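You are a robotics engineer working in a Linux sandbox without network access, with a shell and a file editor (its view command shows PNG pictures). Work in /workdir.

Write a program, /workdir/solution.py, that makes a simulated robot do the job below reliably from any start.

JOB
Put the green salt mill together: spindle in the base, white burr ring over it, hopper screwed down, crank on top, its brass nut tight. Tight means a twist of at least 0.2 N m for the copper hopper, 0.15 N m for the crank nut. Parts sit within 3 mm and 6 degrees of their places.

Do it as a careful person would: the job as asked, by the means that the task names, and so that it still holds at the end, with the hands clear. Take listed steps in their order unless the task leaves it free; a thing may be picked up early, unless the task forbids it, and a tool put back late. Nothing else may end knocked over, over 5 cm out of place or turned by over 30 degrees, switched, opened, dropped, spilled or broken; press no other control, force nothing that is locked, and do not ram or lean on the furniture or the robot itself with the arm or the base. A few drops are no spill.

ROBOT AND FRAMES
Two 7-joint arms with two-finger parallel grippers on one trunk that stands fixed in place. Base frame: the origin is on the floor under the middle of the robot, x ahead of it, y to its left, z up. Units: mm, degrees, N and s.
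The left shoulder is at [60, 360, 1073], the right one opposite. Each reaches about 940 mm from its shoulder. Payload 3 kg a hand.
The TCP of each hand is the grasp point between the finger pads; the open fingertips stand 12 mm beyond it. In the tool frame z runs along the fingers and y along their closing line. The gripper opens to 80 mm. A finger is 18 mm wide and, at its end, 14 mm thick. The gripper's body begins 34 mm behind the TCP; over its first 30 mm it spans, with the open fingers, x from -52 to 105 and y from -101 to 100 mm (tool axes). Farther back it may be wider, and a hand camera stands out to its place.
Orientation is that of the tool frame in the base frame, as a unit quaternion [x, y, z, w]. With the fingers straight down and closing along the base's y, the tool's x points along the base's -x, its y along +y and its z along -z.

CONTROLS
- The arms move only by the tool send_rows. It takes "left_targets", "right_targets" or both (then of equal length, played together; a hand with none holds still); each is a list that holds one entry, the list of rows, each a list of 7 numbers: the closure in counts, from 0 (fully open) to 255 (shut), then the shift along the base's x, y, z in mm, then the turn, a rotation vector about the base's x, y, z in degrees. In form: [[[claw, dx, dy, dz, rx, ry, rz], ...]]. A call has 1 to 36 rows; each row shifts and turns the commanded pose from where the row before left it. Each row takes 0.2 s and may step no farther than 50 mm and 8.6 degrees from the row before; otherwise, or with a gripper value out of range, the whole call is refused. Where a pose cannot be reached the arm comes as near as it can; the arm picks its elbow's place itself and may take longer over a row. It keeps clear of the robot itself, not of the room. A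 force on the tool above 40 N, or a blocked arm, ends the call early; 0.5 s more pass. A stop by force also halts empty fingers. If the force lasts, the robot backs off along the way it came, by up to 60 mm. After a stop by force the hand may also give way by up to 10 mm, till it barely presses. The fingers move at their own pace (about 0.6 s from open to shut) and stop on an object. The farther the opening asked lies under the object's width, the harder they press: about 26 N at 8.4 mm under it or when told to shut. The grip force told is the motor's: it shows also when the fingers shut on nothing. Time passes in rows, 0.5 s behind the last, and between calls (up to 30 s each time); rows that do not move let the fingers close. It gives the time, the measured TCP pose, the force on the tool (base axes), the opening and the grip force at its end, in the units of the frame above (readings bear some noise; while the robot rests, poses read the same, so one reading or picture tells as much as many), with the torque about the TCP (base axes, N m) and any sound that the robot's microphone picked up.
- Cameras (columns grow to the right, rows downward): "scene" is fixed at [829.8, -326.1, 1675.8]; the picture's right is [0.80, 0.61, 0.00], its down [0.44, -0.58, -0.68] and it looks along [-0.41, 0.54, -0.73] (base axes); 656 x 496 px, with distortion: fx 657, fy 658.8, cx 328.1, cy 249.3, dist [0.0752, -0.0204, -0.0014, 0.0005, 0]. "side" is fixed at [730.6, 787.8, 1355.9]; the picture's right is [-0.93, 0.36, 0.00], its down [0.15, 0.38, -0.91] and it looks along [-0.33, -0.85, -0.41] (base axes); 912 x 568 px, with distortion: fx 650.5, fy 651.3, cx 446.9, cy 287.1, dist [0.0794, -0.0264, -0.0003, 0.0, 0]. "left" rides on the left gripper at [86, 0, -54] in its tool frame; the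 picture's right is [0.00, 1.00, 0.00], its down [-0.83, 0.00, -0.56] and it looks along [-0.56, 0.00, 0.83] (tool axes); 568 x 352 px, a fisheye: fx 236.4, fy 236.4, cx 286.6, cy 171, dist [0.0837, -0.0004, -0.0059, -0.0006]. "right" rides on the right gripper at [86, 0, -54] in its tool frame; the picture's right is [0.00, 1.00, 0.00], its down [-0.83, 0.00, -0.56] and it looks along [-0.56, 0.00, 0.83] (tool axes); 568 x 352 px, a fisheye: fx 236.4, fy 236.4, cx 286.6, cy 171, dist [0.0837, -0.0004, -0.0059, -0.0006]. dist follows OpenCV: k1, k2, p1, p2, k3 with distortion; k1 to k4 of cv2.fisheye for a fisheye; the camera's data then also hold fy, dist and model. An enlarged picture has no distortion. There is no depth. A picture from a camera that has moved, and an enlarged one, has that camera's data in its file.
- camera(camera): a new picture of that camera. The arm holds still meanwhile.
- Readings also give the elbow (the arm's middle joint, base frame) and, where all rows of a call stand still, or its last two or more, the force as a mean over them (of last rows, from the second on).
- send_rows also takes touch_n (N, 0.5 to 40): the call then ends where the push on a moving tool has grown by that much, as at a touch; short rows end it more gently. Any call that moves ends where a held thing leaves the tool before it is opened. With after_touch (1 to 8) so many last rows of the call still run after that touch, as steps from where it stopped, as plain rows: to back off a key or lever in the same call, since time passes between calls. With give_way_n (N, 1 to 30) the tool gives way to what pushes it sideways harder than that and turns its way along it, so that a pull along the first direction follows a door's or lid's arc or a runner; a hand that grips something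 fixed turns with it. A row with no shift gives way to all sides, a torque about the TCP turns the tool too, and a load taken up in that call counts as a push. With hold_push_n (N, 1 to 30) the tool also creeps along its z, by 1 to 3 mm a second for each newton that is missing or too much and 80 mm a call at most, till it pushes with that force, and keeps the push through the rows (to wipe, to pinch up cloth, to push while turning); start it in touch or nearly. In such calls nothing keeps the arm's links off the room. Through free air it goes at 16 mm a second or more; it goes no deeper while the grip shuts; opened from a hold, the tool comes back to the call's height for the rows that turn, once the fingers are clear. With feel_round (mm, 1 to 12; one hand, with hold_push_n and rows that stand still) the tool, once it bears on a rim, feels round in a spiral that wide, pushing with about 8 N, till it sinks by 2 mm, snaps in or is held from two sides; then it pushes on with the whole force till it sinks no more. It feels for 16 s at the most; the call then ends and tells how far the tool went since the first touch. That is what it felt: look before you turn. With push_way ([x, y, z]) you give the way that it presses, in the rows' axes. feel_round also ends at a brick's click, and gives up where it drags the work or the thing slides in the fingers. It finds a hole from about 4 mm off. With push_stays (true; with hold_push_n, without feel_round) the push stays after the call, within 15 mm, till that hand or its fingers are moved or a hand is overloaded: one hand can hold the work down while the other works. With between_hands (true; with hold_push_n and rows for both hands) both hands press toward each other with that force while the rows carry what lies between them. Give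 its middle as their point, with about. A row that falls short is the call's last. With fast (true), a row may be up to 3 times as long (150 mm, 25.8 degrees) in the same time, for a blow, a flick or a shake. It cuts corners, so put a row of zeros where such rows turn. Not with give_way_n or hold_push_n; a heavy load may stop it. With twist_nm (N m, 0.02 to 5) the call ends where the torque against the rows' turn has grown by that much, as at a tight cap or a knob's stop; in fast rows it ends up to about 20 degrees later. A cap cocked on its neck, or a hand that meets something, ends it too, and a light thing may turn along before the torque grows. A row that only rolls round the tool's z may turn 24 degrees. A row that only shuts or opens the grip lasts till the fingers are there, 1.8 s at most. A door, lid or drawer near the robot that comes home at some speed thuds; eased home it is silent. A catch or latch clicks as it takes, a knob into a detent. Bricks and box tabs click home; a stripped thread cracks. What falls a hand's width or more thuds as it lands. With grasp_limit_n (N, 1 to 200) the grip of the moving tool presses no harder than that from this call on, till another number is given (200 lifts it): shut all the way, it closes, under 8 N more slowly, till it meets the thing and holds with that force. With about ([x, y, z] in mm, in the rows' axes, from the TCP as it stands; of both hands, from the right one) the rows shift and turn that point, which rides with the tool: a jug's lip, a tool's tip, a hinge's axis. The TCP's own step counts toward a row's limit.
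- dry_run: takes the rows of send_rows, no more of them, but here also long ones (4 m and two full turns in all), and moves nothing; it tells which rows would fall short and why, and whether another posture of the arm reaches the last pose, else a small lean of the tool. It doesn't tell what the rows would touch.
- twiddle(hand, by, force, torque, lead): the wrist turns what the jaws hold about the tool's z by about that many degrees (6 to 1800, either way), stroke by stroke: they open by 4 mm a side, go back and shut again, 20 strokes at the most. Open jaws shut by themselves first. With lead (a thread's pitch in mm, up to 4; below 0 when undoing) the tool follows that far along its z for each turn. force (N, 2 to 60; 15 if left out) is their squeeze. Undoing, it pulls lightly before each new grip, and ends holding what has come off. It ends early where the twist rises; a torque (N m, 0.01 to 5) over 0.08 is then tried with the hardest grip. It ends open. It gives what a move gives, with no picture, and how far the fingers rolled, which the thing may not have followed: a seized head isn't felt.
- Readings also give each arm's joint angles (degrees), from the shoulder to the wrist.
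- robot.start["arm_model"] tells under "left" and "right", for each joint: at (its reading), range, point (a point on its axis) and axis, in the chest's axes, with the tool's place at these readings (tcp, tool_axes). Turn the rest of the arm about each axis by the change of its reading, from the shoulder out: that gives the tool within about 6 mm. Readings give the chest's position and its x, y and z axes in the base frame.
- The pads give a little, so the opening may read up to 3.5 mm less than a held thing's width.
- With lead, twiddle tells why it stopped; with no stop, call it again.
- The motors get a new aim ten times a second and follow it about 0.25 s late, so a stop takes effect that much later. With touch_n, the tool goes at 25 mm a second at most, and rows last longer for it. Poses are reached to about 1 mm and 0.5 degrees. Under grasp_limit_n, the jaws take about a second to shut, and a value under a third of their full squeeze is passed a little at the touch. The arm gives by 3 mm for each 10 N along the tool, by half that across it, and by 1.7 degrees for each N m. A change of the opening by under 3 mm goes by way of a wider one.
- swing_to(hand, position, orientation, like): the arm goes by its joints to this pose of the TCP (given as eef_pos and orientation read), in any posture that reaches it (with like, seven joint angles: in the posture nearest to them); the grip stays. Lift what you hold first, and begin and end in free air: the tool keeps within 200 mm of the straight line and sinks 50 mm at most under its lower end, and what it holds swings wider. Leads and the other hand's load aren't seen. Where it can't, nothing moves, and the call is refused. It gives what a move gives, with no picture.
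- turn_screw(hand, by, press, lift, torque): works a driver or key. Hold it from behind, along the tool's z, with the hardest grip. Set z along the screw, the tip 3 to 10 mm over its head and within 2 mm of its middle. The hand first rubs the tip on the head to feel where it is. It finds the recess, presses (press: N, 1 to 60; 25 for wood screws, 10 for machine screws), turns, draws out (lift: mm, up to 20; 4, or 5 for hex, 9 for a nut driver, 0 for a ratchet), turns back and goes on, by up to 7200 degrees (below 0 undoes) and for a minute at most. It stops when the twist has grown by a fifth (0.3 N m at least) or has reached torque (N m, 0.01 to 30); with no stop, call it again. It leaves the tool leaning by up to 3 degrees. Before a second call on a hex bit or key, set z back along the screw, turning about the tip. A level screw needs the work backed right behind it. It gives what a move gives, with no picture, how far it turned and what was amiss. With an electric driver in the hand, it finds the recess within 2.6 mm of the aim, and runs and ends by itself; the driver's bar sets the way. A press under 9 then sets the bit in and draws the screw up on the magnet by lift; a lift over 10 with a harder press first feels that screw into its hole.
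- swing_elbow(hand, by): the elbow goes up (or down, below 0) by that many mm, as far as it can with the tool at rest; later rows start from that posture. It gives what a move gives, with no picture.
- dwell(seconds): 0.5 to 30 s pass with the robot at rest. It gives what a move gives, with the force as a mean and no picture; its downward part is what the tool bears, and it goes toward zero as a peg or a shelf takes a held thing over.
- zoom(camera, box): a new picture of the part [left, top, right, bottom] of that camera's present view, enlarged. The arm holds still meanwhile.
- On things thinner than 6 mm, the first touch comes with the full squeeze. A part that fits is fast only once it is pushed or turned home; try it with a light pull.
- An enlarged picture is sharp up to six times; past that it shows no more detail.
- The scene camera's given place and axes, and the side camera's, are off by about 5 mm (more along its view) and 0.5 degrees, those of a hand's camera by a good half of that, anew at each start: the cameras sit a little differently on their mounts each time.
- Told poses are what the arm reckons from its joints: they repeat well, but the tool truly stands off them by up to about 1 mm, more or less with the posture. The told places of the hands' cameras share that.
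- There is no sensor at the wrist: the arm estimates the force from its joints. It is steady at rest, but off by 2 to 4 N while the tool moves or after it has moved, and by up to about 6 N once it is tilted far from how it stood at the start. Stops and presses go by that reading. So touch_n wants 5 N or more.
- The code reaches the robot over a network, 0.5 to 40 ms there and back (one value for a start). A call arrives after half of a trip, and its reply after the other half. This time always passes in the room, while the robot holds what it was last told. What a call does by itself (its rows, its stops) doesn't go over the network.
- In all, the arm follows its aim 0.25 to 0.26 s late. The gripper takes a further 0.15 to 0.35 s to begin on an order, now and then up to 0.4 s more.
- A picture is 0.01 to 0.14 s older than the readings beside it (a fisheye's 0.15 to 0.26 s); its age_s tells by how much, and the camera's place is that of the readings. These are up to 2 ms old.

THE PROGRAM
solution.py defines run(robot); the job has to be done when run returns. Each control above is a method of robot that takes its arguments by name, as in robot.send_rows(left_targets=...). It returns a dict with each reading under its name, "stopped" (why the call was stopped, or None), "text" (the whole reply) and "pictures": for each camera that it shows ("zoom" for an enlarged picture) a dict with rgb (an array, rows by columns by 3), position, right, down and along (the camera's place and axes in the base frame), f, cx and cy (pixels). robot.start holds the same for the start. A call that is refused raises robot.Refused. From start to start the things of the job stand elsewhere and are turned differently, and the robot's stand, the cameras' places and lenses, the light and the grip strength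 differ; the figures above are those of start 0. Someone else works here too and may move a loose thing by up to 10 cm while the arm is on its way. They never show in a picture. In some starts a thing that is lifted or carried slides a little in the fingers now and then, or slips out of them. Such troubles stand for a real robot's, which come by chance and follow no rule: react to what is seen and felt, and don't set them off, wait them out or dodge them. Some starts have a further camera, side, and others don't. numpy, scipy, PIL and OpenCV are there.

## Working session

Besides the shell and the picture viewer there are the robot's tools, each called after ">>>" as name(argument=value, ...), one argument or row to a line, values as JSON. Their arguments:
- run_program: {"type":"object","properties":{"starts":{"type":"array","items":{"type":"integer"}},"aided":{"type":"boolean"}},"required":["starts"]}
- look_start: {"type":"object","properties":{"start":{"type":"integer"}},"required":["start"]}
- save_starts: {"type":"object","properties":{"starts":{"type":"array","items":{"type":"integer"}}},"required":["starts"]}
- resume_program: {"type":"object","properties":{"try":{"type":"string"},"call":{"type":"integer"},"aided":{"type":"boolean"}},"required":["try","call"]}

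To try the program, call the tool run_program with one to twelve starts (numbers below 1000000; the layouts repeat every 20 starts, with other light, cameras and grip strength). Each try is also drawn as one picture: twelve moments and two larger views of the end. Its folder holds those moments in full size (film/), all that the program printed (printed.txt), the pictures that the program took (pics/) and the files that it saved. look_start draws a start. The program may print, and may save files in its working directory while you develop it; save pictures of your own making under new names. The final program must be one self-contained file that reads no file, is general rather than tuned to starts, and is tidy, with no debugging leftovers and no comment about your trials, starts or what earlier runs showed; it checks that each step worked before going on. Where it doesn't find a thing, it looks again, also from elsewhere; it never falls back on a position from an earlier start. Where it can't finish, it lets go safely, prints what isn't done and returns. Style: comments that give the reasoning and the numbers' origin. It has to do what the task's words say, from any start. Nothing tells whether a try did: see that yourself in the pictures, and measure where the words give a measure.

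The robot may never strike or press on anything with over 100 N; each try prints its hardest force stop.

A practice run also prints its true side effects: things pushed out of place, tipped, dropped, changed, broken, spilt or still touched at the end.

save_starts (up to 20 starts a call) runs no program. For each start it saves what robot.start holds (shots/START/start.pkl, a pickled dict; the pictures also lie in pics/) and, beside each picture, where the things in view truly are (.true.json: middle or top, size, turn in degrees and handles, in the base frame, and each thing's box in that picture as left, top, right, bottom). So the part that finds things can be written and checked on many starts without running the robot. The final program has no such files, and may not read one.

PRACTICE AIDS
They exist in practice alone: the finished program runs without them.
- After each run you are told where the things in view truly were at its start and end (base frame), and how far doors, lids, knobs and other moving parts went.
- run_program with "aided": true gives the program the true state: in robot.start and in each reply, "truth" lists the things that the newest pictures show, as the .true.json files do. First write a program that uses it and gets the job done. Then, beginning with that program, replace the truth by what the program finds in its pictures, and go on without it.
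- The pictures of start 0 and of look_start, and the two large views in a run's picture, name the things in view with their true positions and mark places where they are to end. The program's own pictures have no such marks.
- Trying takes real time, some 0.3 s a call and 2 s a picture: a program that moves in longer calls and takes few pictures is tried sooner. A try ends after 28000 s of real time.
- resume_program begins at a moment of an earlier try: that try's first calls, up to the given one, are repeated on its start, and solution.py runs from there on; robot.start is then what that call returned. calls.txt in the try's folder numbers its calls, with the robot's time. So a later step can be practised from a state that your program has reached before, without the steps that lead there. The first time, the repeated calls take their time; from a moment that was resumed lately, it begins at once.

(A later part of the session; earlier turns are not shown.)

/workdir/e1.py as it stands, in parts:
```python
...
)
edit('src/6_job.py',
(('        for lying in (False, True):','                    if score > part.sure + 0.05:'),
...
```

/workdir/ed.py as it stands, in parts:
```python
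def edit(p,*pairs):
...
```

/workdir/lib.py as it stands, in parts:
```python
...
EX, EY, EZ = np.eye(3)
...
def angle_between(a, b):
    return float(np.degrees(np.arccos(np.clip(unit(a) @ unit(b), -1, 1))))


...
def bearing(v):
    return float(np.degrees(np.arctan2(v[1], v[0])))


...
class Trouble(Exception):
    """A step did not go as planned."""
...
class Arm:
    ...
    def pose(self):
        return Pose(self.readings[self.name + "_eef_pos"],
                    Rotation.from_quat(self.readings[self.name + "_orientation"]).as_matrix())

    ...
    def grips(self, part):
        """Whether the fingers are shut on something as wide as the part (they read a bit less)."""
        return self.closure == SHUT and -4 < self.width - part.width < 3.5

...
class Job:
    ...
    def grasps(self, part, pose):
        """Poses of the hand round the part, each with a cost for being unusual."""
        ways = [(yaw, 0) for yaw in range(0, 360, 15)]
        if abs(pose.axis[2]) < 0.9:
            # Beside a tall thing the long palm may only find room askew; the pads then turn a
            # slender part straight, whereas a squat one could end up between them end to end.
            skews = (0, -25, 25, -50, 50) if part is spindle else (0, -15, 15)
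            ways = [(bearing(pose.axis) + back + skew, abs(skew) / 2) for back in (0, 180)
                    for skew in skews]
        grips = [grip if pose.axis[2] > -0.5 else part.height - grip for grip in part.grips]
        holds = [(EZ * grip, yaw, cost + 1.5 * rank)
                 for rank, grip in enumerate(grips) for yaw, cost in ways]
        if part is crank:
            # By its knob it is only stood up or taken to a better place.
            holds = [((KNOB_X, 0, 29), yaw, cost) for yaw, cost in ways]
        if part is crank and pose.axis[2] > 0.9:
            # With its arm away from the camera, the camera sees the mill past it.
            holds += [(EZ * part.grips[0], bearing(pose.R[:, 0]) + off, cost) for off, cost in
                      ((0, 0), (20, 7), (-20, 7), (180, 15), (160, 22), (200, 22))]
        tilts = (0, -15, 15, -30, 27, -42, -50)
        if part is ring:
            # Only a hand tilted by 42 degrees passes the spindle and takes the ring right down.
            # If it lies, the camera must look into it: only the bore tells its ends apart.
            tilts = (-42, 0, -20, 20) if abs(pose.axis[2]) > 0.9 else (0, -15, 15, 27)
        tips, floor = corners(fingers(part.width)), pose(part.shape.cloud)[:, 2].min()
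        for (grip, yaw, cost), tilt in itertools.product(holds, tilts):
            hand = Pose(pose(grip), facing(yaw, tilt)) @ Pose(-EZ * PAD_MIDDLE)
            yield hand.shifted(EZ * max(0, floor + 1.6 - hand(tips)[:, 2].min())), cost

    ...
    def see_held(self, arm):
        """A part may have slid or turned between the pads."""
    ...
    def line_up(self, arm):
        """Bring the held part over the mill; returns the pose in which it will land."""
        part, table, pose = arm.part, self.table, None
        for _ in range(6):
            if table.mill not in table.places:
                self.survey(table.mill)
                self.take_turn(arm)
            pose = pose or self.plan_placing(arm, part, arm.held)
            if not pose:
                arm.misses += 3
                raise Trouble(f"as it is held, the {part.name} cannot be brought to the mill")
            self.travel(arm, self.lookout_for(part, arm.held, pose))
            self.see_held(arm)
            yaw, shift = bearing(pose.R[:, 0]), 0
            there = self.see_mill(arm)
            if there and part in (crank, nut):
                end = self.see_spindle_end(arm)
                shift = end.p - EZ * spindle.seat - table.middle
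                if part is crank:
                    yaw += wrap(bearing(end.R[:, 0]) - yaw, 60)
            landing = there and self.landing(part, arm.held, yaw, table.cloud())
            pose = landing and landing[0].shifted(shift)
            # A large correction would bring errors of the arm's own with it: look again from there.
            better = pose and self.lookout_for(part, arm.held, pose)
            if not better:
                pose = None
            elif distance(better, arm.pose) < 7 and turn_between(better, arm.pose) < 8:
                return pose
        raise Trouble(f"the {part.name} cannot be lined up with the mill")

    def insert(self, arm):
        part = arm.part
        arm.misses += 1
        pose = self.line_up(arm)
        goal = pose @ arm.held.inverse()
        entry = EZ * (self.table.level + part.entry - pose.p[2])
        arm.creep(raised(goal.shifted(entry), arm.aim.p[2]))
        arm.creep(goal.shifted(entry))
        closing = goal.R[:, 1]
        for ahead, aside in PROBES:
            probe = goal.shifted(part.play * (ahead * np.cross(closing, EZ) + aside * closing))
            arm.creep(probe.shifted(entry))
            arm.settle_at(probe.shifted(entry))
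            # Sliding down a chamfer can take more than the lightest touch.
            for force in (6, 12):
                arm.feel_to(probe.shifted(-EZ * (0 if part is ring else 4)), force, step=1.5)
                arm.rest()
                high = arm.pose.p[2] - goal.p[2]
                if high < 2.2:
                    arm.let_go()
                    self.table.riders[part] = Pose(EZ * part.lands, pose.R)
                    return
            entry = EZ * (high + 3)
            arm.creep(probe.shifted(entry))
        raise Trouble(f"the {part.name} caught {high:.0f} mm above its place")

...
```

```bash
cd /workdir && cat src/4_arm.py; cat src/2_shapes.py | sed -n 60,153p
```

```text
# ---------------------------------------------------------------------------
# Moving
# ---------------------------------------------------------------------------

DOWN = np.diag([-1.0, 1.0, -1.0])     # fingers down, closing along the base's y
SHUT = 255
PARK = np.array([330, 500])           # where the left hand waits; the right one opposite


class Trouble(Exception):
    """A step did not go as planned."""


class Lost(Trouble):
    """A thing was not seen from any lookout."""


def facing(yaw, tilt=0.0):
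    """Fingers down, turned by yaw; with tilt they point ahead, the camera passing under."""
    return turn(EZ * yaw) @ DOWN @ turn(-EY * tilt)


def closure_for(width):
    return int(round(SHUT * (1 - min(width, 80) / 80)))


def opening_for(part, skew=0.0):
    """8 mm to spare on each side, also for 18 mm wide fingers that stand askew to the part."""
    skew = np.radians(abs(skew))
    return (part.width + 18 * np.sin(skew)) / np.cos(skew) + 16


def skew_of(pose, hand):
    return 90 - angle_between(pose.axis, hand.R[:, 1])


def squared(pose, hand):
    """The pose that the closing pads give a part: its axis square to their closing line."""
    way = unit(np.cross(hand.R[:, 1], pose.axis))
    return pose.turned(way * skew_of(pose, hand), hand(EZ * PAD_MIDDLE))


def room_for(hand, opening, cloud):
    """The least gap between a cloud of points and a hand on its way straight down to that pose."""
    return gap(BODY + fingers(opening), [hand.shifted(EZ * up) for up in range(0, 200, 20)], cloud)


def straightened(hand):
    return Pose(hand.p, swing(hand.axis, -EZ) @ hand.R)


def wrist_of(hand):
    return hand(-210 * EZ)


class Arm:
    def __init__(self, robot, name, readings):
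        self.robot, self.name, self.readings = robot, name, readings
        self.side = 1 if name == "left" else -1
        first_joint = robot.start["arm_model"][name]["point"][0]
        self.shoulder = np.array(readings["chest position"]) + first_joint
        self.fisheye = View(robot.start["pictures"][name])
        self.aim = self.pose          # the commanded pose, which rows start from
        self.closure = 0
        self.part = self.held = None  # what it holds, and that part's pose in the tool frame
        self.misses = 0               # insertions tried with this grip
        self.beyond = []              # goals that it has fallen short of
        self.told_mount = self.mount = self.pose.inverse() @ self.fisheye.camera
        self.at_rest = False

    @property
    def pose(self):
        return Pose(self.readings[self.name + "_eef_pos"],
                    Rotation.from_quat(self.readings[self.name + "_orientation"]).as_matrix())

    @property
    def width(self):
        return self.readings[self.name + "_width"]

    @property
    def force(self):
        return np.array(self.readings[self.name + "_wrist_force"])

    @property
    def torque(self):
        return np.array(self.readings[self.name + "_ft_torque"])

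    def call(self, control, **arguments):
        reply = getattr(self.robot, control)(**arguments)
        self.readings.update(reply)
        self.at_rest = False
        return reply

    def rest(self, seconds=0.8):
        """A picture is up to 0.26 s older than its pose, so the arm must have settled."""
        if not self.at_rest:
            self.call("dwell", seconds=seconds)
            self.at_rest = True

    def easy_yaw(self, point):
        """The yaw at which the last joint is in the middle of its range (+-164) there."""
        return bearing(np.asarray(point) - self.shoulder) - 45 * self.side

    def yaw_of(self, pose):
        """A pose's turn about its own axis, counted so as not to pass the joint's stop."""
        middle = self.easy_yaw(pose.p)
        return middle + wrap(bearing(-straightened(pose).R[:, 0]) - middle)

    def effort(self, hand):
        """A cost that grows towards the last joint's stop and the end of the arm's reach."""
        roll = abs(self.yaw_of(hand) - self.easy_yaw(hand.p))
        stretch = apart(self.shoulder, wrist_of(hand))
        if roll > 155 or stretch > 830 or apart(wrist_of(hand), PARK * (1, -self.side)) < 280:
            return np.inf
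        return (roll / 100) ** 3 + max(0, stretch - 550) / 40

    def rows_to(self, start, goal, step, turn_step=8.0, eased=False):
        yaws = self.yaw_of(start), self.yaw_of(goal)
        leans = turn_of(swing(-EZ, start.axis)), turn_of(swing(-EZ, goal.axis))

        def axes_at(shares):
            return [turn((1 - s) * leans[0] + s * leans[1])
                    @ facing((1 - s) * yaws[0] + s * yaws[1]) for s in shares]

        probes = axes_at(np.linspace(0, 1, 9))
        degrees = 8 * max(np.linalg.norm(turn_of(b @ a.T)) for a, b in zip(probes, probes[1:]))
        n = int(np.ceil(max(1, distance(start, goal) / step, degrees / turn_step)))
        # Half steps at both ends ease the hand in and out of the move.
        shares = np.r_[0, (np.arange(n) + 0.5) / n, 1] if eased else np.linspace(0, 1, n + 1)
        axes = axes_at(shares)
        return [[self.closure, *(goal.p - start.p) * (shares[k + 1] - shares[k]),
                 *turn_of(axes[k + 1] @ axes[k].T)] for k in range(len(shares) - 1)]

    def is_at(self, goal, mm):
        return distance(self.pose, goal) < mm and turn_between(self.pose, goal) < 0.6 * mm

    def play(self, rows, **options):
        """Send rows; returns why they were stopped, or None."""
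        for k in range(0, len(rows), 36):
            batch = [[float(v) for v in row] for row in rows[k:k + 36]]
            reply = self.call("send_rows", **{self.name + "_targets": [batch]}, **options)
            stopped = reply["stopped"]
            for row in batch:
                self.aim = Pose(self.aim.p + row[1:4], turn(row[4:]) @ self.aim.R)
            # Over many rows the commanded pose drifts from this reckoning of it.
            if stopped or not self.is_at(self.aim, 1.5):
                self.aim = self.pose
            if self.has_dropped():
                raise Trouble(f"the {self.part.name} slipped out of the fingers")
            if stopped:
                return stopped
        return None

    def can_reach(self, *goals):
        if any(apart(goal.p, old.p) < 40 and turn_between(goal, old) < 25
               for goal in goals for old in self.beyond):
            return False
        rows, start = [], self.aim
        for goal in goals:
            rows, start = rows + self.rows_to(start, goal, 400, 45), goal
        try:
            reply = self.robot.dry_run(**{self.name + "_targets": [np.array(rows).tolist()]})
        except self.robot.Refused:
            return False
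        return "fall short" not in reply["text"]

    def still(self, n=1):
        return [[self.closure, 0, 0, 0, 0, 0, 0]] * n

    def move(self, goal, step=35.0, turn_step=8.0, **options):
        return self.play(self.rows_to(self.aim, goal, step, turn_step), **options)

    def go(self, *goals, step=35.0):
        """Move through free air; being stopped or falling short is trouble."""
        rows, start = [], self.aim
        for goal in goals:
            rows, start = rows + self.rows_to(start, goal, step, eased=True), goal
        stopped = self.play(rows + self.still())
        if not stopped and not self.is_at(start, 2):
            stopped = self.play(self.rows_to(self.aim, start, 10) + self.still())
        if stopped:
            raise Trouble(f"the {self.name} arm was stopped: {stopped}")
        if not self.is_at(start, 6):
            self.beyond.append(start)
            raise Trouble(f"the {self.name} arm fell short of its goal")

    def feel_to(self, goal, force=10, step=5.0):
        """Move slowly; a touch ends the move. Returns how far short of the goal it is."""
        self.move(goal, step, turn_step=3, touch_n=force)
        return distance(self.pose, goal)

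    def creep(self, goal):
        if distance(goal, self.aim) > 0.1 or turn_between(goal, self.aim) > 0.1:
            stopped = self.move(goal, 5, turn_step=3, touch_n=10)
            if stopped and not self.is_at(goal, 3):
                raise Trouble(f"the {self.name} hand did not get through: {stopped}")
            if not self.is_at(goal, 6):
                self.beyond.append(goal)
                raise Trouble(f"the {self.name} arm fell short of its goal")

    def settle_at(self, goal, tolerance=0.4):
        """The joints stick about 0.5 mm off their aim; come again until it is less."""
        for _ in range(4):
            self.rest()
            error = goal.p - self.pose.p
            if np.linalg.norm(error[:2]) < tolerance and abs(error[2]) < 1:
                return
            lean = turn_of(goal.R @ self.pose.R.T)
            if np.linalg.norm(error) > 0.9 or np.linalg.norm(lean) > 0.4:
                self.aim = self.pose
            self.play(self.rows_to(self.aim, goal.shifted(3 * EZ), 5)
                      + self.rows_to(goal.shifted(3 * EZ), goal, 1.5))
        self.rest()

    def unwind(self):
        """At its stop the last joint pushes the elbow down, and from there little is in reach."""
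        roll = self.side * (self.readings[self.name + "_joint angles"][6] + 45)  # -45: its middle
        if abs(roll) > 160:
            self.play([[self.closure, 0, 0, 0, *self.aim.axis * roll / 24]] * 24)
            self.call("swing_elbow", hand=self.name, by=300)
            self.aim = self.pose

    def open_to(self, width):
        self.closure = closure_for(width)
        self.play(self.still(2))

    def shut(self, force=200):
        self.closure = SHUT
        self.play(self.still(3), grasp_limit_n=force)

    def let_go(self):
        self.open_to(opening_for(self.part))
        self.part = None

    def grips(self, part):
        """Whether the fingers are shut on something as wide as the part (they read a bit less)."""
        return self.closure == SHUT and -4 < self.width - part.width < 3.5

    def has_dropped(self):
        return self.part is not None and self.closure == SHUT and self.width < 0.4 * self.part.width

    def zoom(self, middle, half):
        """An enlarged picture of the hand's camera, half pixels to each side of middle."""
        self.rest()
        size = np.array(self.fisheye.rgb.shape[1::-1])
        half = float(np.clip(half, 30, size.min() / 2 - 1))
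        middle = np.clip(middle, half, size - half)
        box = [int(round(v)) for v in (*(middle - half), *(middle + half))]
        view = View(self.robot.zoom(camera=self.name, box=box)["pictures"]["zoom"])
        # The camera's axes are told with one more digit than the tool's.
        view.tool = Pose(self.pose.p, view.camera.R @ self.told_mount.R.T)
        view.camera = view.tool @ self.mount
        view.hand = [(Shape(boxes=PALM + fingers(self.width)), view.tool)]
        if self.part:
            view.hand.append((self.part.shape, view.tool @ self.held))
        return view

    def look(self, point, radius):
        """An enlarged picture of what lies within radius mm of a point."""
        self.rest()
        self.fisheye.camera = self.pose @ self.mount
        return self.zoom(self.fisheye.project(point), radius * self.fisheye.scale(point))

    def calibrate(self):
        """The camera sits some 3 mm and 0.3 degrees off its told pose; the pads show by how much.

        Of its turns, only the roll looks different from a shift.
        """
        for width in (80, 60, 40):
            self.open_to(width)
            view = self.look(self.pose.p, 62)
            camera = view.camera
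            freedoms = [Freedom(camera.axis, 1.2, camera.p)] + shifts(8, 8, 13, axes=camera.R)
            seen, score = fit(pad_edges(self.width), view.tool, view, freedoms)
            if score > 0.6:
                self.mount = seen.inverse() @ camera
                return
        raise Trouble(f"the {self.name} camera does not make out its own fingers")


    lands: that height once it bears on the mill, and seat: in the finished mill
    play:  how far off the axis it may be and still find its way in
    fallen: the tilts about x at which it can come to rest after a fall
    """

    def __init__(self, name, shape, tint, width=0, grips=(), entry=0, lands=0, seat=0, play=0,
                 fallen=()):
        self.name, self.shape, self.tint, self.fallen = name, shape, tint, fallen
        self.width, self.grips = width, grips
        self.entry, self.lands, self.seat, self.play = entry, lands, seat, play
        self.round = not shape.boxes
        self.box = shape.cloud.min(0), shape.cloud.max(0)
        self.middle = np.mean(self.box, axis=0)
        self.radius = float(np.linalg.norm(shape.cloud - self.middle, axis=1).max())
        self.height = float(shape.cloud[:, 2].max())
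        # True shapes match 0.7 to 0.95 of their edges and chance arrangements under 0.5;
        # the mirroring spindle and the mill with its faint rims match less, truly and by chance.
        self.sure = 0.45 if name in ("spindle", "mill") else 0.55

    def resting(self, tilt):
        """Its pose when it rests at that tilt with its middle over the origin."""
        # On its side the crank also dips, until both its ends touch.
        dips = (0,) if self.round or not tilt else range(-5, 6)
        poses = [Pose(R=turn(EY * dip) @ turn(EX * tilt)) for dip in dips]
        poses = [pose.shifted(-np.r_[pose(self.middle)[:2], pose(self.shape.cloud)[:, 2].min()])
                 for pose in poses]
        return min(poses, key=lambda pose: pose(self.middle)[2])

    def reversed(self, pose):
        """The same place, end for end."""
        return pose.turned(180 * pose.R[:, 0], pose(self.middle))


GREEN, COPPER, BRASS, PLAIN = (-0.37, -0.29), (0.44, -0.39), (0.18, -0.52), (0.02, -0.03)
# The spindle's cone stands on the pocket's floor (56), its pin 13 below; the ring is on that
# floor too; the hopper on the shoulder; the crank on the shaft's end; the nut on the crank.
# Hopper and nut land on their threads, 3.2 turns of 2 mm and 5.5 turns of 1 mm above their seats.
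spindle = Part("spindle", SPINDLE, PLAIN, 12, (86, 76, 66, 56, 44), 63, 43, 43, 2.2, fallen=(96.1,))
ring = Part("burr ring", RING, PLAIN, 40, (20, 15), 76, 56, 56, 1.0, fallen=(90, 180))
hopper = Part("hopper", HOPPER, COPPER, 55, (61,), 100, 66, 59.5, 1.0, fallen=(90.4, 180))
crank = Part("crank", CRANK, PLAIN, 22, (8,), 164, 140.6, 140.6, 0.9, fallen=(77, -77))
nut = Part("nut", NUT, BRASS, 24, (8,), 165, 156.3, 150.8, 1.0, fallen=(90, 135, 180))
PARTS = (spindle, ring, hopper, crank, nut)
# No part of the mill, but it stands among them and the fingers must keep clear of it.
block = Part("wooden block", BLOCK, (0.24, -0.34))

# The dark pads run from 5 mm behind the TCP to the fingertips, so their middle is here:
PAD_MIDDLE = 3.5


def pad_edges(width):
    """The outlines of both pads as the hand's camera sees them, in the tool frame."""
    lines = [((8.75, 9.3, -5.2), (8.75, 9.3, 7.8)), ((8.75, 8.15, -5.2), (-8.75, 8.15, -5.2)),
             ((-8.75, 1, -5.2), (-8.75, 8.15, -5.2)), ((8.75, 1, -5.2), (8.75, 8.15, -5.2)),
             ((8.75, 2, 9.85), (8.75, 12, 9.85))]
    return Shape(lines=[[(x, side * (width / 2 + y), z) for x, y, z in line]
                        for line in lines for side in (-1, 1)])


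# Boxes in the tool frame: the palm; then a box on its side, the camera, its stalk, the wrist.
PALM = [((-21, -102, -100), (21, 102, -35)), ((-28, -102, -100), (28, 102, -52))]
BODY = PALM + [((-53, -18, -84), (-21, 18, -43)), ((68, -16, -76), (96, 16, -34)),
               ((96, -16, -76), (106, 16, -44)), ((28, -8, -100), (70, 8, -62)),
               ((-45, -32, -300), (45, 32, -98)), ((-32, -70, -300), (32, 95, -98))]


def fingers(width):
    boxes = []
    for side in (-1, 1):
        for x, y0, y1, z0, z1 in ((9, 0, 14, -5, 12), (11, 8, 27, -35, -5)):
            ys = sorted((side * (width / 2 + y0), side * (width / 2 + y1)))
            boxes.append(((-x, ys[0], z0), (x, ys[1], z1)))
    return boxes


def low_points(width):
    """Points under each fingertip, the box on the palm and the camera, with 3 mm to spare."""
    def grid(xs, ys, z):
        return np.array(list(itertools.product(np.linspace(*xs, 6), np.linspace(*ys, 6), [z])))
    return [*(grid((-12, 12), (side * width / 2, side * (width / 2 + 18)), 12) for side in (-1, 1)),
            grid((-60, -40), (-22, 22), -44), grid((80, 109), (-19, 19), -40)]


def corners(boxes):
    return np.array([corner for box in boxes for corner in itertools.product(*zip(*box))])


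def gap(boxes, hands, cloud):
    """The least distance (up to 25 mm) from a cloud of points to the boxes of a hand's poses."""
    low, high = np.array(boxes, np.float32).transpose(1, 0, 2)
    points = np.vstack([hand.inverse()(cloud) for hand in hands]).astype(np.float32)
    points = points[((points > low.min(0) - 25) & (points < high.max(0) + 25)).all(1), None]
    outside = np.maximum(np.maximum(low - points, points - high), 0)
    return float(np.sqrt((outside ** 2).sum(2).min(initial=25 ** 2)))
```

```bash
cd /workdir && python3 - <<'EOF'
from ed import edit
edit('src/6_job.py',
 ("""            # With its arm away from the camera, the camera sees the mill past it.
            holds += [(EZ * part.grips[0], bearing(pose.R[:, 0]) + off, cost) for off, cost in
                      ((0, 0), (20, 7), (-20, 7), (180, 15), (160, 22), (200, 22))]
""",
  """            # With its arm away from the camera, the camera sees the mill past it. Gripped square,
            # the round hub is a hinge that the knob's weight can turn; askew, the arm is held too.
            holds += [(EZ * part.grips[0], bearing(pose.R[:, 0]) + off, cost) for off, cost in
                      ((20, 0), (-20, 0), (0, 12), (160, 15), (200, 15), (180, 27))]
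"""),
 ("""            self.see_held(arm)
            yaw, shift = bearing(pose.R[:, 0]), 0
""",
  """            planned = arm.held
            self.see_held(arm)
            if angle_between(arm.held.axis, planned.axis) > 12:
                # The hand can make up for one swing; if it goes on, a new grip is the cure.
                arm.misses += 1
                if arm.misses > 2:
                    raise Trouble(f"the {part.name} keeps swinging in the fingers")
            yaw, shift = bearing(pose.R[:, 0]), 0
"""),
 ("""        self.misses = 0               # insertions tried with this grip""", None) if False else
 ("""    def insert(self, arm):
        part = arm.part
""", """    def insert(self, arm):
        part = arm.part
"""))
edit('src/4_arm.py', ("self.misses = 0               # insertions tried with this grip",
                      "self.misses = 0               # insertions tried and swings seen with this grip"))
EOF
./build.sh light.py && python3 -c "import solution" && awk 'length>100' lib.py; cat light.py; sed -n 1,58p src/2_shapes.py
```

```text
# ======================= light dev hooks =======================
_rt=Job.roll_tight
def _yaws(self,arm):
    T={t['name'].split()[-1]:t.get('yaw') for t in self.robot.camera(camera=arm.name).get('truth',[])}
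    a,b=('hopper','base') if 'nut' not in self._p else ('nut','spindle')
    return (T.get(b),wrap(T[a]-T[b])) if T.get(a) is not None and T.get(b) is not None else None
def roll_tight(self,arm,part,deg,steps,gauge):
    F=[]; G=[]; self._p=part.name; y=_yaws(self,arm)
    def g(): F.append(round(float(gauge()),2)); G.append(arm.readings[arm.name+'_grip_force']); return gauge()
    r=_rt(self,arm,part,deg,steps,g); print('TWIST',part.name,round(r,2),'grip',G[0],F,y,'->',_yaws(self,arm)); return r
Job.roll_tight=roll_tight
BASE = Shape(
    bodies=[(0, [(0, 0), (54, 0), (55, 1), (55, 9), (40, 22), (32, 40), (32, 59), (25, 59),
                 (25, 69), (24, 70), (21.5, 70), (20.5, 69), (20.5, 56), (5.5, 56), (4.3, 55),
                 (4.3, 40), (0, 40)])],
    rims=[(0, 54.7, 0.8), (0, 54.9, 9.2), (0, 31.9, 59), (0, 25, 68.9), (0, 24, 70),
          (0, 21.5, 70), (0, 20.4, 68.9), (0, 20.5, 56), (0, 5.5, 56), (0, 4.3, 54.9)],
    flanks=[(0, 32, 40, 32, 59)])
SPINDLE = Shape(
    bodies=[(0, [(0, 0), (3, 0), (4, 1), (4, 13), (15, 13), (8, 33), (6, 33), (6, 97.6),
                 (4, 97.6), (4, 107), (3, 107), (3, 115.6), (2, 116.7), (0, 116.7)])],
    rims=[(0, 15.05, 13.1), (0, 6, 33), (0, 6, 97.6), (0, 4.3, 106.7), (0, 1.9, 116.7)],
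    flanks=[(0, 4, 1, 4, 13), (0, 15, 13, 9.3, 33), (0, 6, 33, 6, 97.6),
            (0, 4.3, 97.6, 4.3, 106), (0, 2.9, 108, 2.9, 115)])
RING = Shape(
    bodies=[(0, [(16.5, 0), (19.3, 0), (20, 1), (20, 21), (19.3, 22), (16, 22), (12, 12)])],
    rims=[(0, 16.5, 0), (0, 19.3, 0), (0, 20, 1), (0, 20, 21), (0, 19.3, 22), (0, 15.95, 22)],
    flanks=[(0, 20, 1, 20, 21)])
HOPPER = Shape(
    bodies=[(0, [(25.5, 0), (29, 0), (29, 17), (27.5, 20), (27.5, 70), (28.5, 72), (27.8, 74),
                 (25.7, 74), (25.7, 30), (16, 14), (25.5, 12)])],
    rims=[(0, 25.5, 0), (0, 29, 0), (0, 28.45, 71.9), (0, 27.8, 74), (0, 25.75, 74),
          (0, 10.5, 74), (0, 6.6, 74)],
    flanks=[(0, 29, 0, 29, 17), (0, 27.45, 20, 27.45, 70)])
NUT = Shape(
    bodies=[(0, [(4.2, 0), (11.6, 0), (12, 1), (12, 12), (7, 17), (0, 17), (0, 12), (3.1, 12),
                 (3.1, 1.1)])],
    rims=[(0, 11.6, 0.2), (0, 12, 12), (0, 7, 17), (0, 4.2, 0), (0, 3.1, 1.1)],
    flanks=[(0, 12, 1, 12, 12), (0, 12, 12, 7, 17)])
# The spindle's upper end alone: shaft, hexagon and threaded tip.
SPINDLE_END = Shape(
    bodies=[(0, [(0, 60), (6, 60), (6, 97.6), (4.1, 97.6), (4.1, 106.5), (2.9, 107.6),
                 (2.9, 115.6), (2, 116.7), (0, 116.7)])],
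    rims=[(0, 6, 97.6), (0, 2, 116.7)],
    flanks=[(0, 6, 90, 6, 97.6), (0, 2.9, 108, 2.9, 115)],
    lines=prism(6, 8.1, 97.7, 106.7) + polygon(6, 6.7, 107.7))
# The crank's frame is at its hub, x along its arm.
KNOB_X = 80.0
CRANK = Shape(
    bodies=[(0, [(4.5, 0), (11, 0), (11, 10.2), (4.5, 10.2)]),
            (KNOB_X, [(0, 4), (5.5, 4), (6.9, 12), (11.3, 20), (11.3, 31), (6, 37), (0, 38)])],
    boxes=[((8, -5.7, 0.3), (86.7, 5.7, 3.9))],
    rims=[(0, 10.95, 0), (0, 10.95, 10.2), (KNOB_X, 11.3, 31)],
    flanks=[(0, 10.95, 0, 10.95, 10.2), (KNOB_X, 5.5, 4, 6.9, 12), (KNOB_X, 6.9, 12, 11.3, 20),
            (KNOB_X, 11.3, 20, 11.3, 31), (KNOB_X, 11.3, 31, 7, 36.5)],
    lines=polygon(6, 8.4, 10.2)
    + [((10, y, z), (87, y, z)) for y in (-6, 6) for z in (0, 4.2)]
    + [((87.1, -6, z), (87.1, 6, z)) for z in (0, 4.2)])
HUB = Shape(CRANK.bodies[:1], CRANK.rims[:2], CRANK.flanks[:1])
BLOCK = Shape(boxes=[((-27.7, -27.7, 0), (27.7, 27.7, 19.8))], rims=[(0, 4.5, 20)],
              lines=prism(4, 56, 0, 20))


class Part:
    """A part of the mill.

    tint:  its colour against the table's as log(red / green), log(blue / green)
    width: what the fingers close on
    grips: how far up from its foot the middle of the pads may be, the best first
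```

>>> run_program(
  starts=[81,110,45,103,115,94],
  aided=true,
)

```text
start 81: the program ran to its end; ended at 814 s after 355 calls; force stops 0; side effects: none; picture: runs/080_start81/film.png
truly, at the start (base frame, mm): salt mill base middle [570.0, 63.0, 953.0], turned -93.0 degrees; burr spindle middle [561.0, 256.0, 976.0], turned -159.0 degrees; burr ring middle [491.0, -91.0, 929.0], turned 86.0 degrees; mill crank middle [507.0, 224.0, 937.0], turned 84.0 degrees; copper hopper middle [595.0, -69.0, 955.0], turned 46.0 degrees; crank nut middle [514.0, -35.0, 926.0], turned 104.0 degrees; spindle block middle [597.0, 175.0, 928.0], turned -90.0 degrees; dinner plate middle [795.0, 30.0, 930.0], turned -90.0 degrees; cooling rack middle [805.0, 390.0, 927.0], turned -90.0 degrees; end drawer middle [625.0, 78.0, 770.0], slid to 0.0 (shut 0.0, open 400.0)
truly, at the end (base frame, mm): salt mill base middle [570.0, 63.0, 953.0], turned -99.0 degrees; burr spindle middle [570.0, 63.0, 1019.0], turned 100.0 degrees; burr ring middle [570.0, 64.0, 985.0], turned 110.0 degrees; mill crank middle [582.0, 24.0, 1077.0], turned -72.0 degrees; copper hopper middle [570.0, 63.0, 1015.0], turned -19.0 degrees; crank nut middle [570.0, 63.0, 1077.0], turned -61.0 degrees
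truly, parts that move: end drawer slides from 0 (shut) to 400 (open) mm: 0 at the start, 0 to 0 on the way, 0 at the end; linen drawer slides from 0 (shut) to 400 (open) mm: 0 at the start, 0 to 0 on the way, 0 at the end
TWIST hopper 0.47 grip 20.9 [0.54, 0.28, 0.18, 0.29, 0.1, -0.08, -0.08, -0.1, -0.11, -0.12] (-97.0, 79.0) -> (-99.0, 80.0)
TWIST nut 0.3 grip 21.1 [0.14, 0.03, 0.08, 0.0, 0.08, 0.21, 0.12, 0.09, 0.07, 0.06, 0.26, 0.06, -0.08, -0.05, -0.1, -0.14, -0.12] (100.0, -128.0) -> (100.0, -161.0)
The mill is together.

start 110: the program ran to its end; ended at 960 s after 437 calls; force stops 0; side effects: none; picture: runs/080_start110/film.png
truly, at the start (base frame, mm): salt mill base middle [581.0, 167.0, 953.0], turned 6.0 degrees; burr spindle middle [490.0, -4.0, 976.0], turned -39.0 degrees; burr ring middle [587.0, 58.0, 929.0], turned 4.0 degrees; mill crank middle [458.0, 172.0, 937.0], turned 138.0 degrees; copper hopper middle [572.0, -14.0, 955.0], turned 97.0 degrees; crank nut middle [498.0, 56.0, 926.0], turned 94.0 degrees; spindle block middle [597.0, 275.0, 928.0], turned -90.0 degrees
truly, at the end (base frame, mm): salt mill base middle [581.0, 167.0, 953.0], turned -3.0 degrees; burr spindle middle [581.0, 167.0, 1019.0], turned -134.0 degrees; burr ring middle [582.0, 167.0, 985.0], turned -154.0 degrees; mill crank middle [598.0, 129.0, 1077.0], turned -66.0 degrees; copper hopper middle [581.0, 167.0, 1015.0], turned 25.0 degrees; crank nut middle [582.0, 166.0, 1077.0], turned -98.0 degrees
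truly, parts that move: end drawer slides from 0 (shut) to 400 (open) mm: 0 at the start, 0 to 0 on the way, 0 at the end
burr ring: the burr ring is no longer there
burr ring: the left arm fell short of its goal
TWIST hopper 0.39 grip 20.8 [0.66, 0.6, 0.58, 0.48, 0.53, 0.22, 0.23, 0.24, 0.23, 0.22] (0.0, 28.0) -> (-3.0, 28.0)
TWIST nut 0.18 grip 21.2 [0.4, 0.4, 0.28, 0.37, 0.17, 0.26, 0.33, 0.19, 0.32, 0.4, 0.23, 0.35, 0.2, 0.23, 0.24, 0.24, 0.23] (-134.0, 73.0) -> (-134.0, 40.0)
TWIST nut 0.3 grip 21.1 [0.47, 0.2, 0.28, 0.35, 0.16, 0.28, 0.39, 0.25, 0.35, 0.44, 0.29, 0.37, 0.13, 0.12, 0.14, 0.17, 0.14] (-134.0, 40.0) -> (-134.0, 36.0)
The mill is together.

start 45: the program ran to its end; ended at 1196 s after 558 calls; force stops 0; side effects: none; picture: runs/080_start45/film.png
truly, at the start (base frame, mm): salt mill base middle [511.0, -8.0, 953.0], turned -102.0 degrees; burr spindle middle [482.0, 93.0, 976.0], turned -17.0 degrees; burr ring middle [393.0, -15.0, 929.0], turned 74.0 degrees; mill crank middle [424.0, 236.0, 937.0], turned -128.0 degrees; copper hopper middle [486.0, -130.0, 955.0], turned -98.0 degrees; crank nut middle [562.0, 242.0, 926.0], turned 72.0 degrees; spindle block middle [547.0, 125.0, 928.0], turned -90.0 degrees; cooling rack middle [755.0, 340.0, 927.0], turned -90.0 degrees; dinner plate middle [745.0, -20.0, 930.0], turned -90.0 degrees; kitchen roll middle [945.0, -135.0, 1033.0], turned -90.0 degrees
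truly, at the end (base frame, mm): salt mill base middle [511.0, -8.0, 953.0], turned -110.0 degrees; burr spindle middle [510.0, -8.0, 1019.0], turned -42.0 degrees; burr ring middle [511.0, -8.0, 985.0], turned 85.0 degrees; mill crank middle [508.0, -50.0, 1077.0], turned -94.0 degrees; copper hopper middle [511.0, -8.0, 1015.0], turned -163.0 degrees; crank nut middle [510.0, -9.0, 1077.0], turned -60.0 degrees
truly, parts that move: end drawer slides from 0 (shut) to 400 (open) mm: 0 at the start, 0 to 0 on the way, 0 at the end
burr ring: the burr ring slipped out of the fingers
TWIST hopper 0.41 grip 21.4 [0.4, 0.23, 0.22, 0.09, 0.07, -0.12, -0.13, -0.12, -0.13, -0.11] (-110.0, -52.0) -> (-111.0, -52.0)
crank: the crank slipped out of the fingers
crank: as it is held, the crank cannot be brought to the mill
nut: the nut slipped out of the fingers
TWIST nut 0.13 grip 21.4 [-0.18, -0.04, -0.15, -0.02, -0.14, -0.06, 0.02, -0.1, -0.0, 0.06, -0.09, -0.05, -0.12, -0.13, -0.1, -0.1, -0.09] (-41.0, 10.0) -> (-42.0, -13.0)
TWIST nut 0.26 grip 21.2 [0.09, -0.07, 0.06, 0.15, -0.03, 0.08, -0.01, -0.11, 0.02, -0.1, -0.07, 0.17, -0.1, -0.08, -0.14, -0.15, -0.15] (-42.0, -13.0) -> (-42.0, -18.0)
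The mill is together.

start 103: the program ran to its end; ended at 1290 s after 706 calls; force stops 0; side effects: none; picture: runs/080_start103/film.png
truly, at the start (base frame, mm): salt mill base middle [644.0, -77.0, 953.0], turned 118.0 degrees; burr spindle middle [686.0, 188.0, 976.0], turned -86.0 degrees; burr ring middle [560.0, -223.0, 929.0], turned -66.0 degrees; mill crank middle [592.0, 35.0, 937.0], turned -5.0 degrees; copper hopper middle [686.0, -213.0, 955.0], turned 41.0 degrees; crank nut middle [604.0, 88.0, 926.0], turned 10.0 degrees; spindle block middle [697.0, 75.0, 928.0], turned -90.0 degrees; dinner plate middle [895.0, -70.0, 930.0], turned -90.0 degrees; cooling rack middle [905.0, 290.0, 927.0], turned -90.0 degrees; end drawer middle [725.0, -22.0, 770.0], slid to 0.0 (shut 0.0, open 400.0)
truly, at the end (base frame, mm): salt mill base middle [644.0, -77.0, 953.0], turned 104.0 degrees; burr spindle middle [644.0, -77.0, 1019.0], turned -18.0 degrees; burr ring middle [644.0, -77.0, 985.0], turned -72.0 degrees; mill crank middle [630.0, -38.0, 1077.0], turned 110.0 degrees; copper hopper middle [644.0, -77.0, 1015.0], turned 157.0 degrees; crank nut middle [644.0, -76.0, 1077.0], turned 0.0 degrees
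truly, parts that move: end drawer slides from 0 (shut) to 400 (open) mm: 0 at the start, 0 to 0 on the way, 0 at the end; linen drawer slides from 0 (shut) to 400 (open) mm: 0 at the start, 0 to 0 on the way, 0 at the end
burr ring: the burr ring slipped out of the fingers
burr ring: the burr ring slipped out of the fingers
burr ring: the burr ring slipped out of the fingers
hopper: the hopper slipped out of the fingers
hopper: the right arm fell short of its goal
hopper: as it is held, the hopper cannot be brought to the mill
hopper: as it is held, the hopper cannot be brought to the mill
TWIST hopper 0.57 grip 27.8 [0.59, 0.18, 0.38, 0.41, 0.07, -0.19, -0.17, -0.04, -0.07, -0.08] (110.0, 53.0) -> (104.0, 53.0)
nut: the nut slipped out of the fingers
TWIST nut 0.25 grip 28.1 [-0.24, -0.07, -0.08, -0.04, -0.32, -0.08, -0.27, -0.26, -0.02, -0.23, -0.15, -0.09, -0.29, -0.29, -0.32, -0.3, -0.29] (-18.0, 52.0) -> (-18.0, 18.0)
The mill is together.

start 115: the program ran to its end; ended at 735 s after 279 calls; force stops 0; side effects: none; picture: runs/080_start115/film.png
truly, at the start (base frame, mm): salt mill base middle [500.0, -11.0, 953.0], turned 0.0 degrees; burr spindle middle [606.0, 197.0, 976.0], turned -36.0 degrees; burr ring middle [616.0, -18.0, 929.0], turned -101.0 degrees; mill crank middle [499.0, 123.0, 937.0], turned -166.0 degrees; copper hopper middle [582.0, -133.0, 955.0], turned -5.0 degrees; crank nut middle [478.0, -193.0, 926.0], turned 100.0 degrees; spindle block middle [597.0, 125.0, 928.0], turned -90.0 degrees; cooling rack middle [805.0, 340.0, 927.0], turned -90.0 degrees; dinner plate middle [795.0, -20.0, 930.0], turned -90.0 degrees
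truly, at the end (base frame, mm): salt mill base middle [500.0, -11.0, 953.0], turned 0.0 degrees; burr spindle middle [500.0, -11.0, 1018.0], turned -67.0 degrees; burr ring middle [562.0, 96.0, 938.0], turned -167.0 degrees; mill crank middle [499.0, 123.0, 937.0], turned -166.0 degrees; copper hopper middle [582.0, -133.0, 955.0], turned -5.0 degrees; crank nut middle [478.0, -193.0, 926.0], turned 100.0 degrees
truly, parts that move: end drawer slides from 0 (shut) to 400 (open) mm: 0 at the start, 0 to 0 on the way, 0 at the end; linen drawer slides from 0 (shut) to 400 (open) mm: 0 at the start, 0 to 0 on the way, 0 at the end
burr ring: the burr ring is no longer there
burr ring: the burr ring slipped out of the fingers
burr ring: the burr ring is nowhere to be seen
burr ring: the burr ring is not on the mill
burr ring: the burr ring is nowhere to be seen
Gave up: the burr ring could not be mounted. Not done: burr ring, hopper, crank, nut.

start 94: the program ran to its end; ended at 872 s after 367 calls; force stops 0; side effects: none; picture: runs/080_start94/film.png
truly, at the start (base frame, mm): salt mill base middle [571.0, -22.0, 953.0], turned -124.0 degrees; burr spindle middle [751.0, 87.0, 976.0], turned 106.0 degrees; burr ring middle [385.0, -38.0, 929.0], turned -1.0 degrees; mill crank middle [642.0, 159.0, 937.0], turned -12.0 degrees; copper hopper middle [556.0, 119.0, 955.0], turned 49.0 degrees; crank nut middle [460.0, 7.0, 926.0], turned -86.0 degrees; dinner plate middle [725.0, -187.0, 930.0], turned -135.0 degrees; kitchen roll middle [785.0, -410.0, 1033.0], turned -135.0 degrees; spindle block middle [687.0, 55.0, 928.0], turned -135.0 degrees
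truly, at the end (base frame, mm): salt mill base middle [571.0, -22.0, 953.0], turned -135.0 degrees; burr spindle middle [570.0, -22.0, 1019.0], turned 35.0 degrees; burr ring middle [570.0, -21.0, 985.0], turned -101.0 degrees; mill crank middle [579.0, -62.0, 1077.0], turned -78.0 degrees; copper hopper middle [571.0, -22.0, 1015.0], turned -37.0 degrees; crank nut middle [571.0, -22.0, 1077.0], turned 65.0 degrees
truly, parts that move: end drawer slides from 0 (shut) to 400 (open) mm: 0 at the start, 0 to 0 on the way, 0 at the end; linen drawer slides from 0 (shut) to 400 (open) mm: 0 at the start, 0 to 0 on the way, 0 at the end
TWIST hopper 0.39 grip 37.3 [0.12, 0.47, 0.22, 0.22, 0.37, -0.05, -0.05, -0.04, -0.02, -0.02] (-130.0, 101.0) -> (-135.0, 98.0)
TWIST nut 0.28 grip 38.3 [-0.02, 0.01, 0.14, 0.14, 0.02, 0.22, 0.1, 0.02, 0.17, 0.02, -0.0, 0.17, -0.1, -0.08, -0.1, -0.08, -0.08] (35.0, 90.0) -> (35.0, 30.0)
The mill is together.
```

```bash
cd /workdir && ls runs/080_start115 runs/080_start115/pics | head -100 && cat src/5_table.py && cat zs.py
```

```text
runs/080_start115:
calls.txt
film
film.png
pics
printed.txt
solution.py

runs/080_start115/pics:
000_left.json
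000_left.png
000_right.json
000_right.png
000_scene.json
000_scene.png
000_side.json
000_side.png
004_zoom.json
004_zoom.png
007_zoom.json
007_zoom.png
013_zoom.json
013_zoom.png
018_zoom.json
018_zoom.png
019_zoom.json
019_zoom.png
020_zoom.json
020_zoom.png
022_zoom.json
022_zoom.png
024_zoom.json
024_zoom.png
026_zoom.json
026_zoom.png
035_zoom.json
035_zoom.png
041_zoom.json
041_zoom.png
062_zoom.json
062_zoom.png
063_zoom.json
063_zoom.png
074_zoom.json
074_zoom.png
075_zoom.json
075_zoom.png
085_zoom.json
085_zoom.png
100_zoom.json
100_zoom.png
108_zoom.json
108_zoom.png
109_zoom.json
109_zoom.png
117_zoom.json
117_zoom.png
123_zoom.json
123_zoom.png
149_zoom.json
149_zoom.png
150_zoom.json
150_zoom.png
152_zoom.json
152_zoom.png
158_zoom.json
158_zoom.png
159_zoom.json
159_zoom.png
160_zoom.json
160_zoom.png
161_zoom.json
161_zoom.png
163_zoom.json
163_zoom.png
169_zoom.json
169_zoom.png
170_zoom.json
170_zoom.png
171_zoom.json
171_zoom.png
172_zoom.json
172_zoom.png
173_zoom.json
173_zoom.png
175_zoom.json
175_zoom.png
181_zoom.json
181_zoom.png
182_zoom.json
182_zoom.png
183_zoom.json
183_zoom.png
185_zoom.json
185_zoom.png
191_zoom.json
191_zoom.png
192_zoom.json
192_zoom.png
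193_zoom.json
# ---------------------------------------------------------------------------
# Keeping track of what stands where
# ---------------------------------------------------------------------------

def table_grid(view, middle, radius, step):
    """Places step mm apart round the middle, at its height, that the view shows."""
    ticks = np.arange(-radius, radius, step)
    places = middle + np.array(np.meshgrid(ticks, ticks, [0])).reshape(3, -1).T
    ahead = (places - view.camera.p) @ view.camera.axis > 50
    return places[ahead & view.contains(view.project(places))]


def has_tint(part, pose, view):
    """Against the table, colours vary little with the light; strong ones vary most."""
    return part.tint is None or (np.linalg.norm(tint_of(part.shape, pose, view) - part.tint)
                                 < 0.17 + 0.25 * np.linalg.norm(part.tint))


class Table:
    """The things as last seen. The mill is the base with what has been fixed to it for good."""

    def __init__(self):
        self.mill = Part("mill", BASE, GREEN)
        self.middle = None      # where the mill was last seen, at the height of the table
        self.places = {}        # poses of the mill and of the loose parts
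        self.riders = {}        # poses, from the mill's middle, of the parts that are on it
        self.ground = None      # a grid of places 5 mm apart on the table's plane
        self.bare = False       # those that have been seen as white and blank
        self.bumps = []         # poses of the hand in which a grasp has failed

    @property
    def level(self):
        return self.middle[2]

    def note(self, part, pose):
        self.places[part] = pose
        if part is self.mill:
            self.middle = pose.p

    def chart(self, view):
        if self.ground is None:
            ticks = np.arange(-400, 401, 5)
            self.ground = self.middle + np.stack(np.meshgrid(ticks, ticks, [0]), -1).reshape(-1, 3)
        blank = view.around(view.bareness(), self.ground, 3) > 0.93
        hand, tool = view.hand[0]
        self.bare |= blank & ~hand.hides(tool.inverse()(self.ground), tool.inverse()(view.camera.p))

    def bare_room(self):
        """For each place of the ground: how far the bare table top reaches round it.

        The top is the blank patch that surrounds the mill; an edge parts it from the floor.
        """
        side = round(np.sqrt(len(self.ground)))
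        _, patches = cv2.connectedComponents(np.uint8(self.bare.reshape(side, side)), None, 4)
        near = self.bare & (np.linalg.norm(self.ground - self.middle, axis=1) < 150)
        top = np.bincount(patches.ravel()[near], minlength=2)[1:].argmax() + 1
        return 5 * cv2.distanceTransform(np.uint8(patches == top), cv2.DIST_L2, 3)

    def fix(self, part):
        """From now on the part counts as a piece of the mill's own shape."""
        del self.riders[part], self.places[self.mill]
        self.mill = Part("mill", self.mill.shape.topped(part.shape, part.seat), None)
        self.note(self.mill, Pose(self.middle))

    def pose_of(self, part):
        return self.places.get(part) or Pose(self.middle) @ self.riders[part]

    def things(self, but=None):
        parts = [*self.places, *(self.riders if self.mill in self.places else ())]
        return [(part.shape, self.pose_of(part)) for part in parts if part is not but]

    def cloud(self, but=None):
        clouds = [pose(shape.cloud) for shape, pose in self.things(but)]
        return np.vstack([np.zeros((0, 3)), *clouds])

    def mill_cloud(self, radius, but=None):
        cloud = self.cloud(but)
        return cloud[np.hypot(*(cloud - self.middle)[:, :2].T) < radius]

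    def fit(self, part, guess, view, freedoms, step, shape=None):
        view.blockers = view.hand + self.things(but=part)
        return fit(shape or part.shape, guess, view, freedoms, step)

    def dropped(self, part, pose):
        """The pose straight down on the table."""
        return pose.shifted(EZ * (self.level - pose(part.shape.cloud)[:, 2].min()))

    def locate(self, part, guess, view, span, rise=0):
        """Fit a thing that has come to rest on the table, up to span mm from the guess."""
        lean = angle_between(guess.axis, EZ)
        topple = min((abs(tilt) - lean for tilt in (0, *part.fallen)), key=abs)
        guess = guess.turned(unit(np.cross(EZ, guess.axis)) * topple, guess(part.middle))
        guess = self.dropped(part, guess)
        freedoms = shifts(span, span, rise)
        if not part.round or abs(guess.axis[2]) < 0.9:
            freedoms.insert(0, Freedom(EZ, 75 * span / part.radius, guess(part.middle)))
        step = np.clip(2.5 / view.scale(guess.p), 1, 2)
        return self.fit(part, guess, view, freedoms, step)

    def recognise(self, part, guess, view, span):
        """The same, for a thing that may not be there at all."""
        pose, _ = self.locate(part, guess, view, span)
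        return pose, match(part.shape, pose, view, both_ways=True)

    def in_sight(self, part, pose, view):
        view.blockers = view.hand + self.things(but=part)
        unhindered, _ = part.shape.edges(pose, view.camera.p)
        return len(view.edges_of(part.shape, pose)[0]) > 0.6 * len(unhindered)

    def review(self, view):
        """Check off all that the view should show, and forget what is no longer there."""
        for part in [part for part, pose in self.places.items() if self.in_sight(part, pose, view)]:
            pose, score = self.locate(part, self.places.pop(part), view, 6)
            if score > part.sure - 0.1:
                self.note(part, pose)

    def unexplained(self, view):
        """The view's roughness with all known things wiped out."""
        rough = view.roughness()
        for shape, pose in self.things() + view.hand[1:]:
            points = pose(shape.cloud)
            if ((points - view.camera.p) @ view.camera.axis).min() > 20:
                hull = cv2.convexHull(view.project(points).astype(np.int32))
                cv2.fillPoly(rough, [hull], 0)
                cv2.polylines(rough, [hull], True, 0, 9)
        return rough

    def candidates(self, part, views, tilts):
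        """(score, pose), best first, where the views may show the part at one of those tilts."""
        found = []
        for view, tilt in itertools.product(views, tilts):
            # Only places on the table with unexplained edges near them are tried.
            step = min(part.radius / 5, 4 if part.round and tilt % 180 == 0 else 5)
            places = table_grid(view, self.middle, 450, step)
            if len(places):
                middles = places + part.resting(tilt)(part.middle)
                places = places[(view.around(self.unexplained(view), middles, 8) > 0.04)
                                & (view.around(view.paleness(), places, part.radius) > 0.15)]
            for guess in spots(part, tilt, view, places, step, 10):
                if has_tint(part, guess, view) and self.in_sight(part, guess, view):
                    found.append(self.recognise(part, guess, view, step)[::-1])
        found.sort(key=lambda candidate: -candidate[0])
        return [(score, pose) for k, (score, pose) in enumerate(found) if score > part.sure - 0.1
                and all(apart(pose.p, better.p) > 10 for _, better in found[:k])]

    def identify(self, part, guess, view):
        """From afar a short part looks much the same however it rests; a closer view tells."""
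        readings = [self.recognise(part, guess, view, 5)]
        if part.fallen and (readings[0][1] < 0.8 or guess.axis[2] < 0.9):
            step = max(1.2, part.radius / 15)
            places = table_grid(view, np.r_[guess(part.middle)[:2], self.level], 12 * step, step)
            readings += [self.recognise(part, pose, view, 2 * step) for tilt in (0, *part.fallen)
                         for pose in spots(part, tilt, view, places, step, 2)]
            best, _ = max(readings, key=lambda reading: reading[1])
            readings.append(self.recognise(part, part.reversed(best), view, 4))
        readings.sort(key=lambda reading: (reading[0].axis[2] < 0.9, -reading[1]))
        return plainest(readings)

    def spot_base(self, view):
        """Find the base on a table of unknown height; its size tells how far off it is."""
        best = self.mill.sure, None
        for level in range(720, 1100, 40):
            places = table_grid(view, np.array([550.0, 0, level]), 550, 8)
            for guess in spots(self.mill, 0, view, places, 8, 2):
                if has_tint(self.mill, guess, view) and self.in_sight(self.mill, guess, view):
                    along = Freedom(guess.p - view.camera.p, 30)
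                    pose, score = fit(BASE, guess, view, [along] + shifts(5, 5), 3)
                    best = max(best, (score, pose), key=lambda candidate: candidate[0])
        if best[1]:
            self.note(self.mill, best[1])

    def clutter(self, view, rough, points):
        """How much the view shows under those points that is no part, such as a plate's rim.

        Within the hand's span of the parts, other things are flat: a plate is 25 mm high.
        """
        points = points[points[:, 2] < self.level + 28] * (1, 1, 0) + EZ * self.level
        if not len(points):
            return 0.0
        return float(sample(rough, view.project([points + z * EZ for z in (0, 7, 14, 21)])).mean())


"""zs.py RUNDIR t0 t1 ncol size : sheet of the zoom pictures taken between those robot times"""
import sys,glob,cv2,numpy as np
d=sys.argv[1]; t0,t1=map(float,sys.argv[2:4]); nc,sz=map(int,sys.argv[4:6])
T=[float(l.split()[1]) for l in open(d+'/calls.txt') if l.split()[-1] in('zoom','camera')]
N=[int(l.split()[0]) for l in open(d+'/calls.txt') if l.split()[-1] in('zoom','camera')]
F=sorted(glob.glob(d+'/pics/*zoom.png')); ims=[]
for t,n,f in zip(T,N,F):
    if t0<=t<=t1:
        im=cv2.resize(cv2.imread(f),(sz,sz),interpolation=cv2.INTER_AREA); cv2.putText(im,f'#{n} {t:.0f}s',(3,16),0,.55,(0,0,255),2); ims.append(im)
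print(len(ims),len(T),len(F))
ims+=[np.zeros_like(ims[0])]*(-len(ims)%nc); cv2.imwrite('v/a.png',np.vstack([np.hstack(ims[k:k+nc]) for k in range(0,len(ims),nc)]))
```

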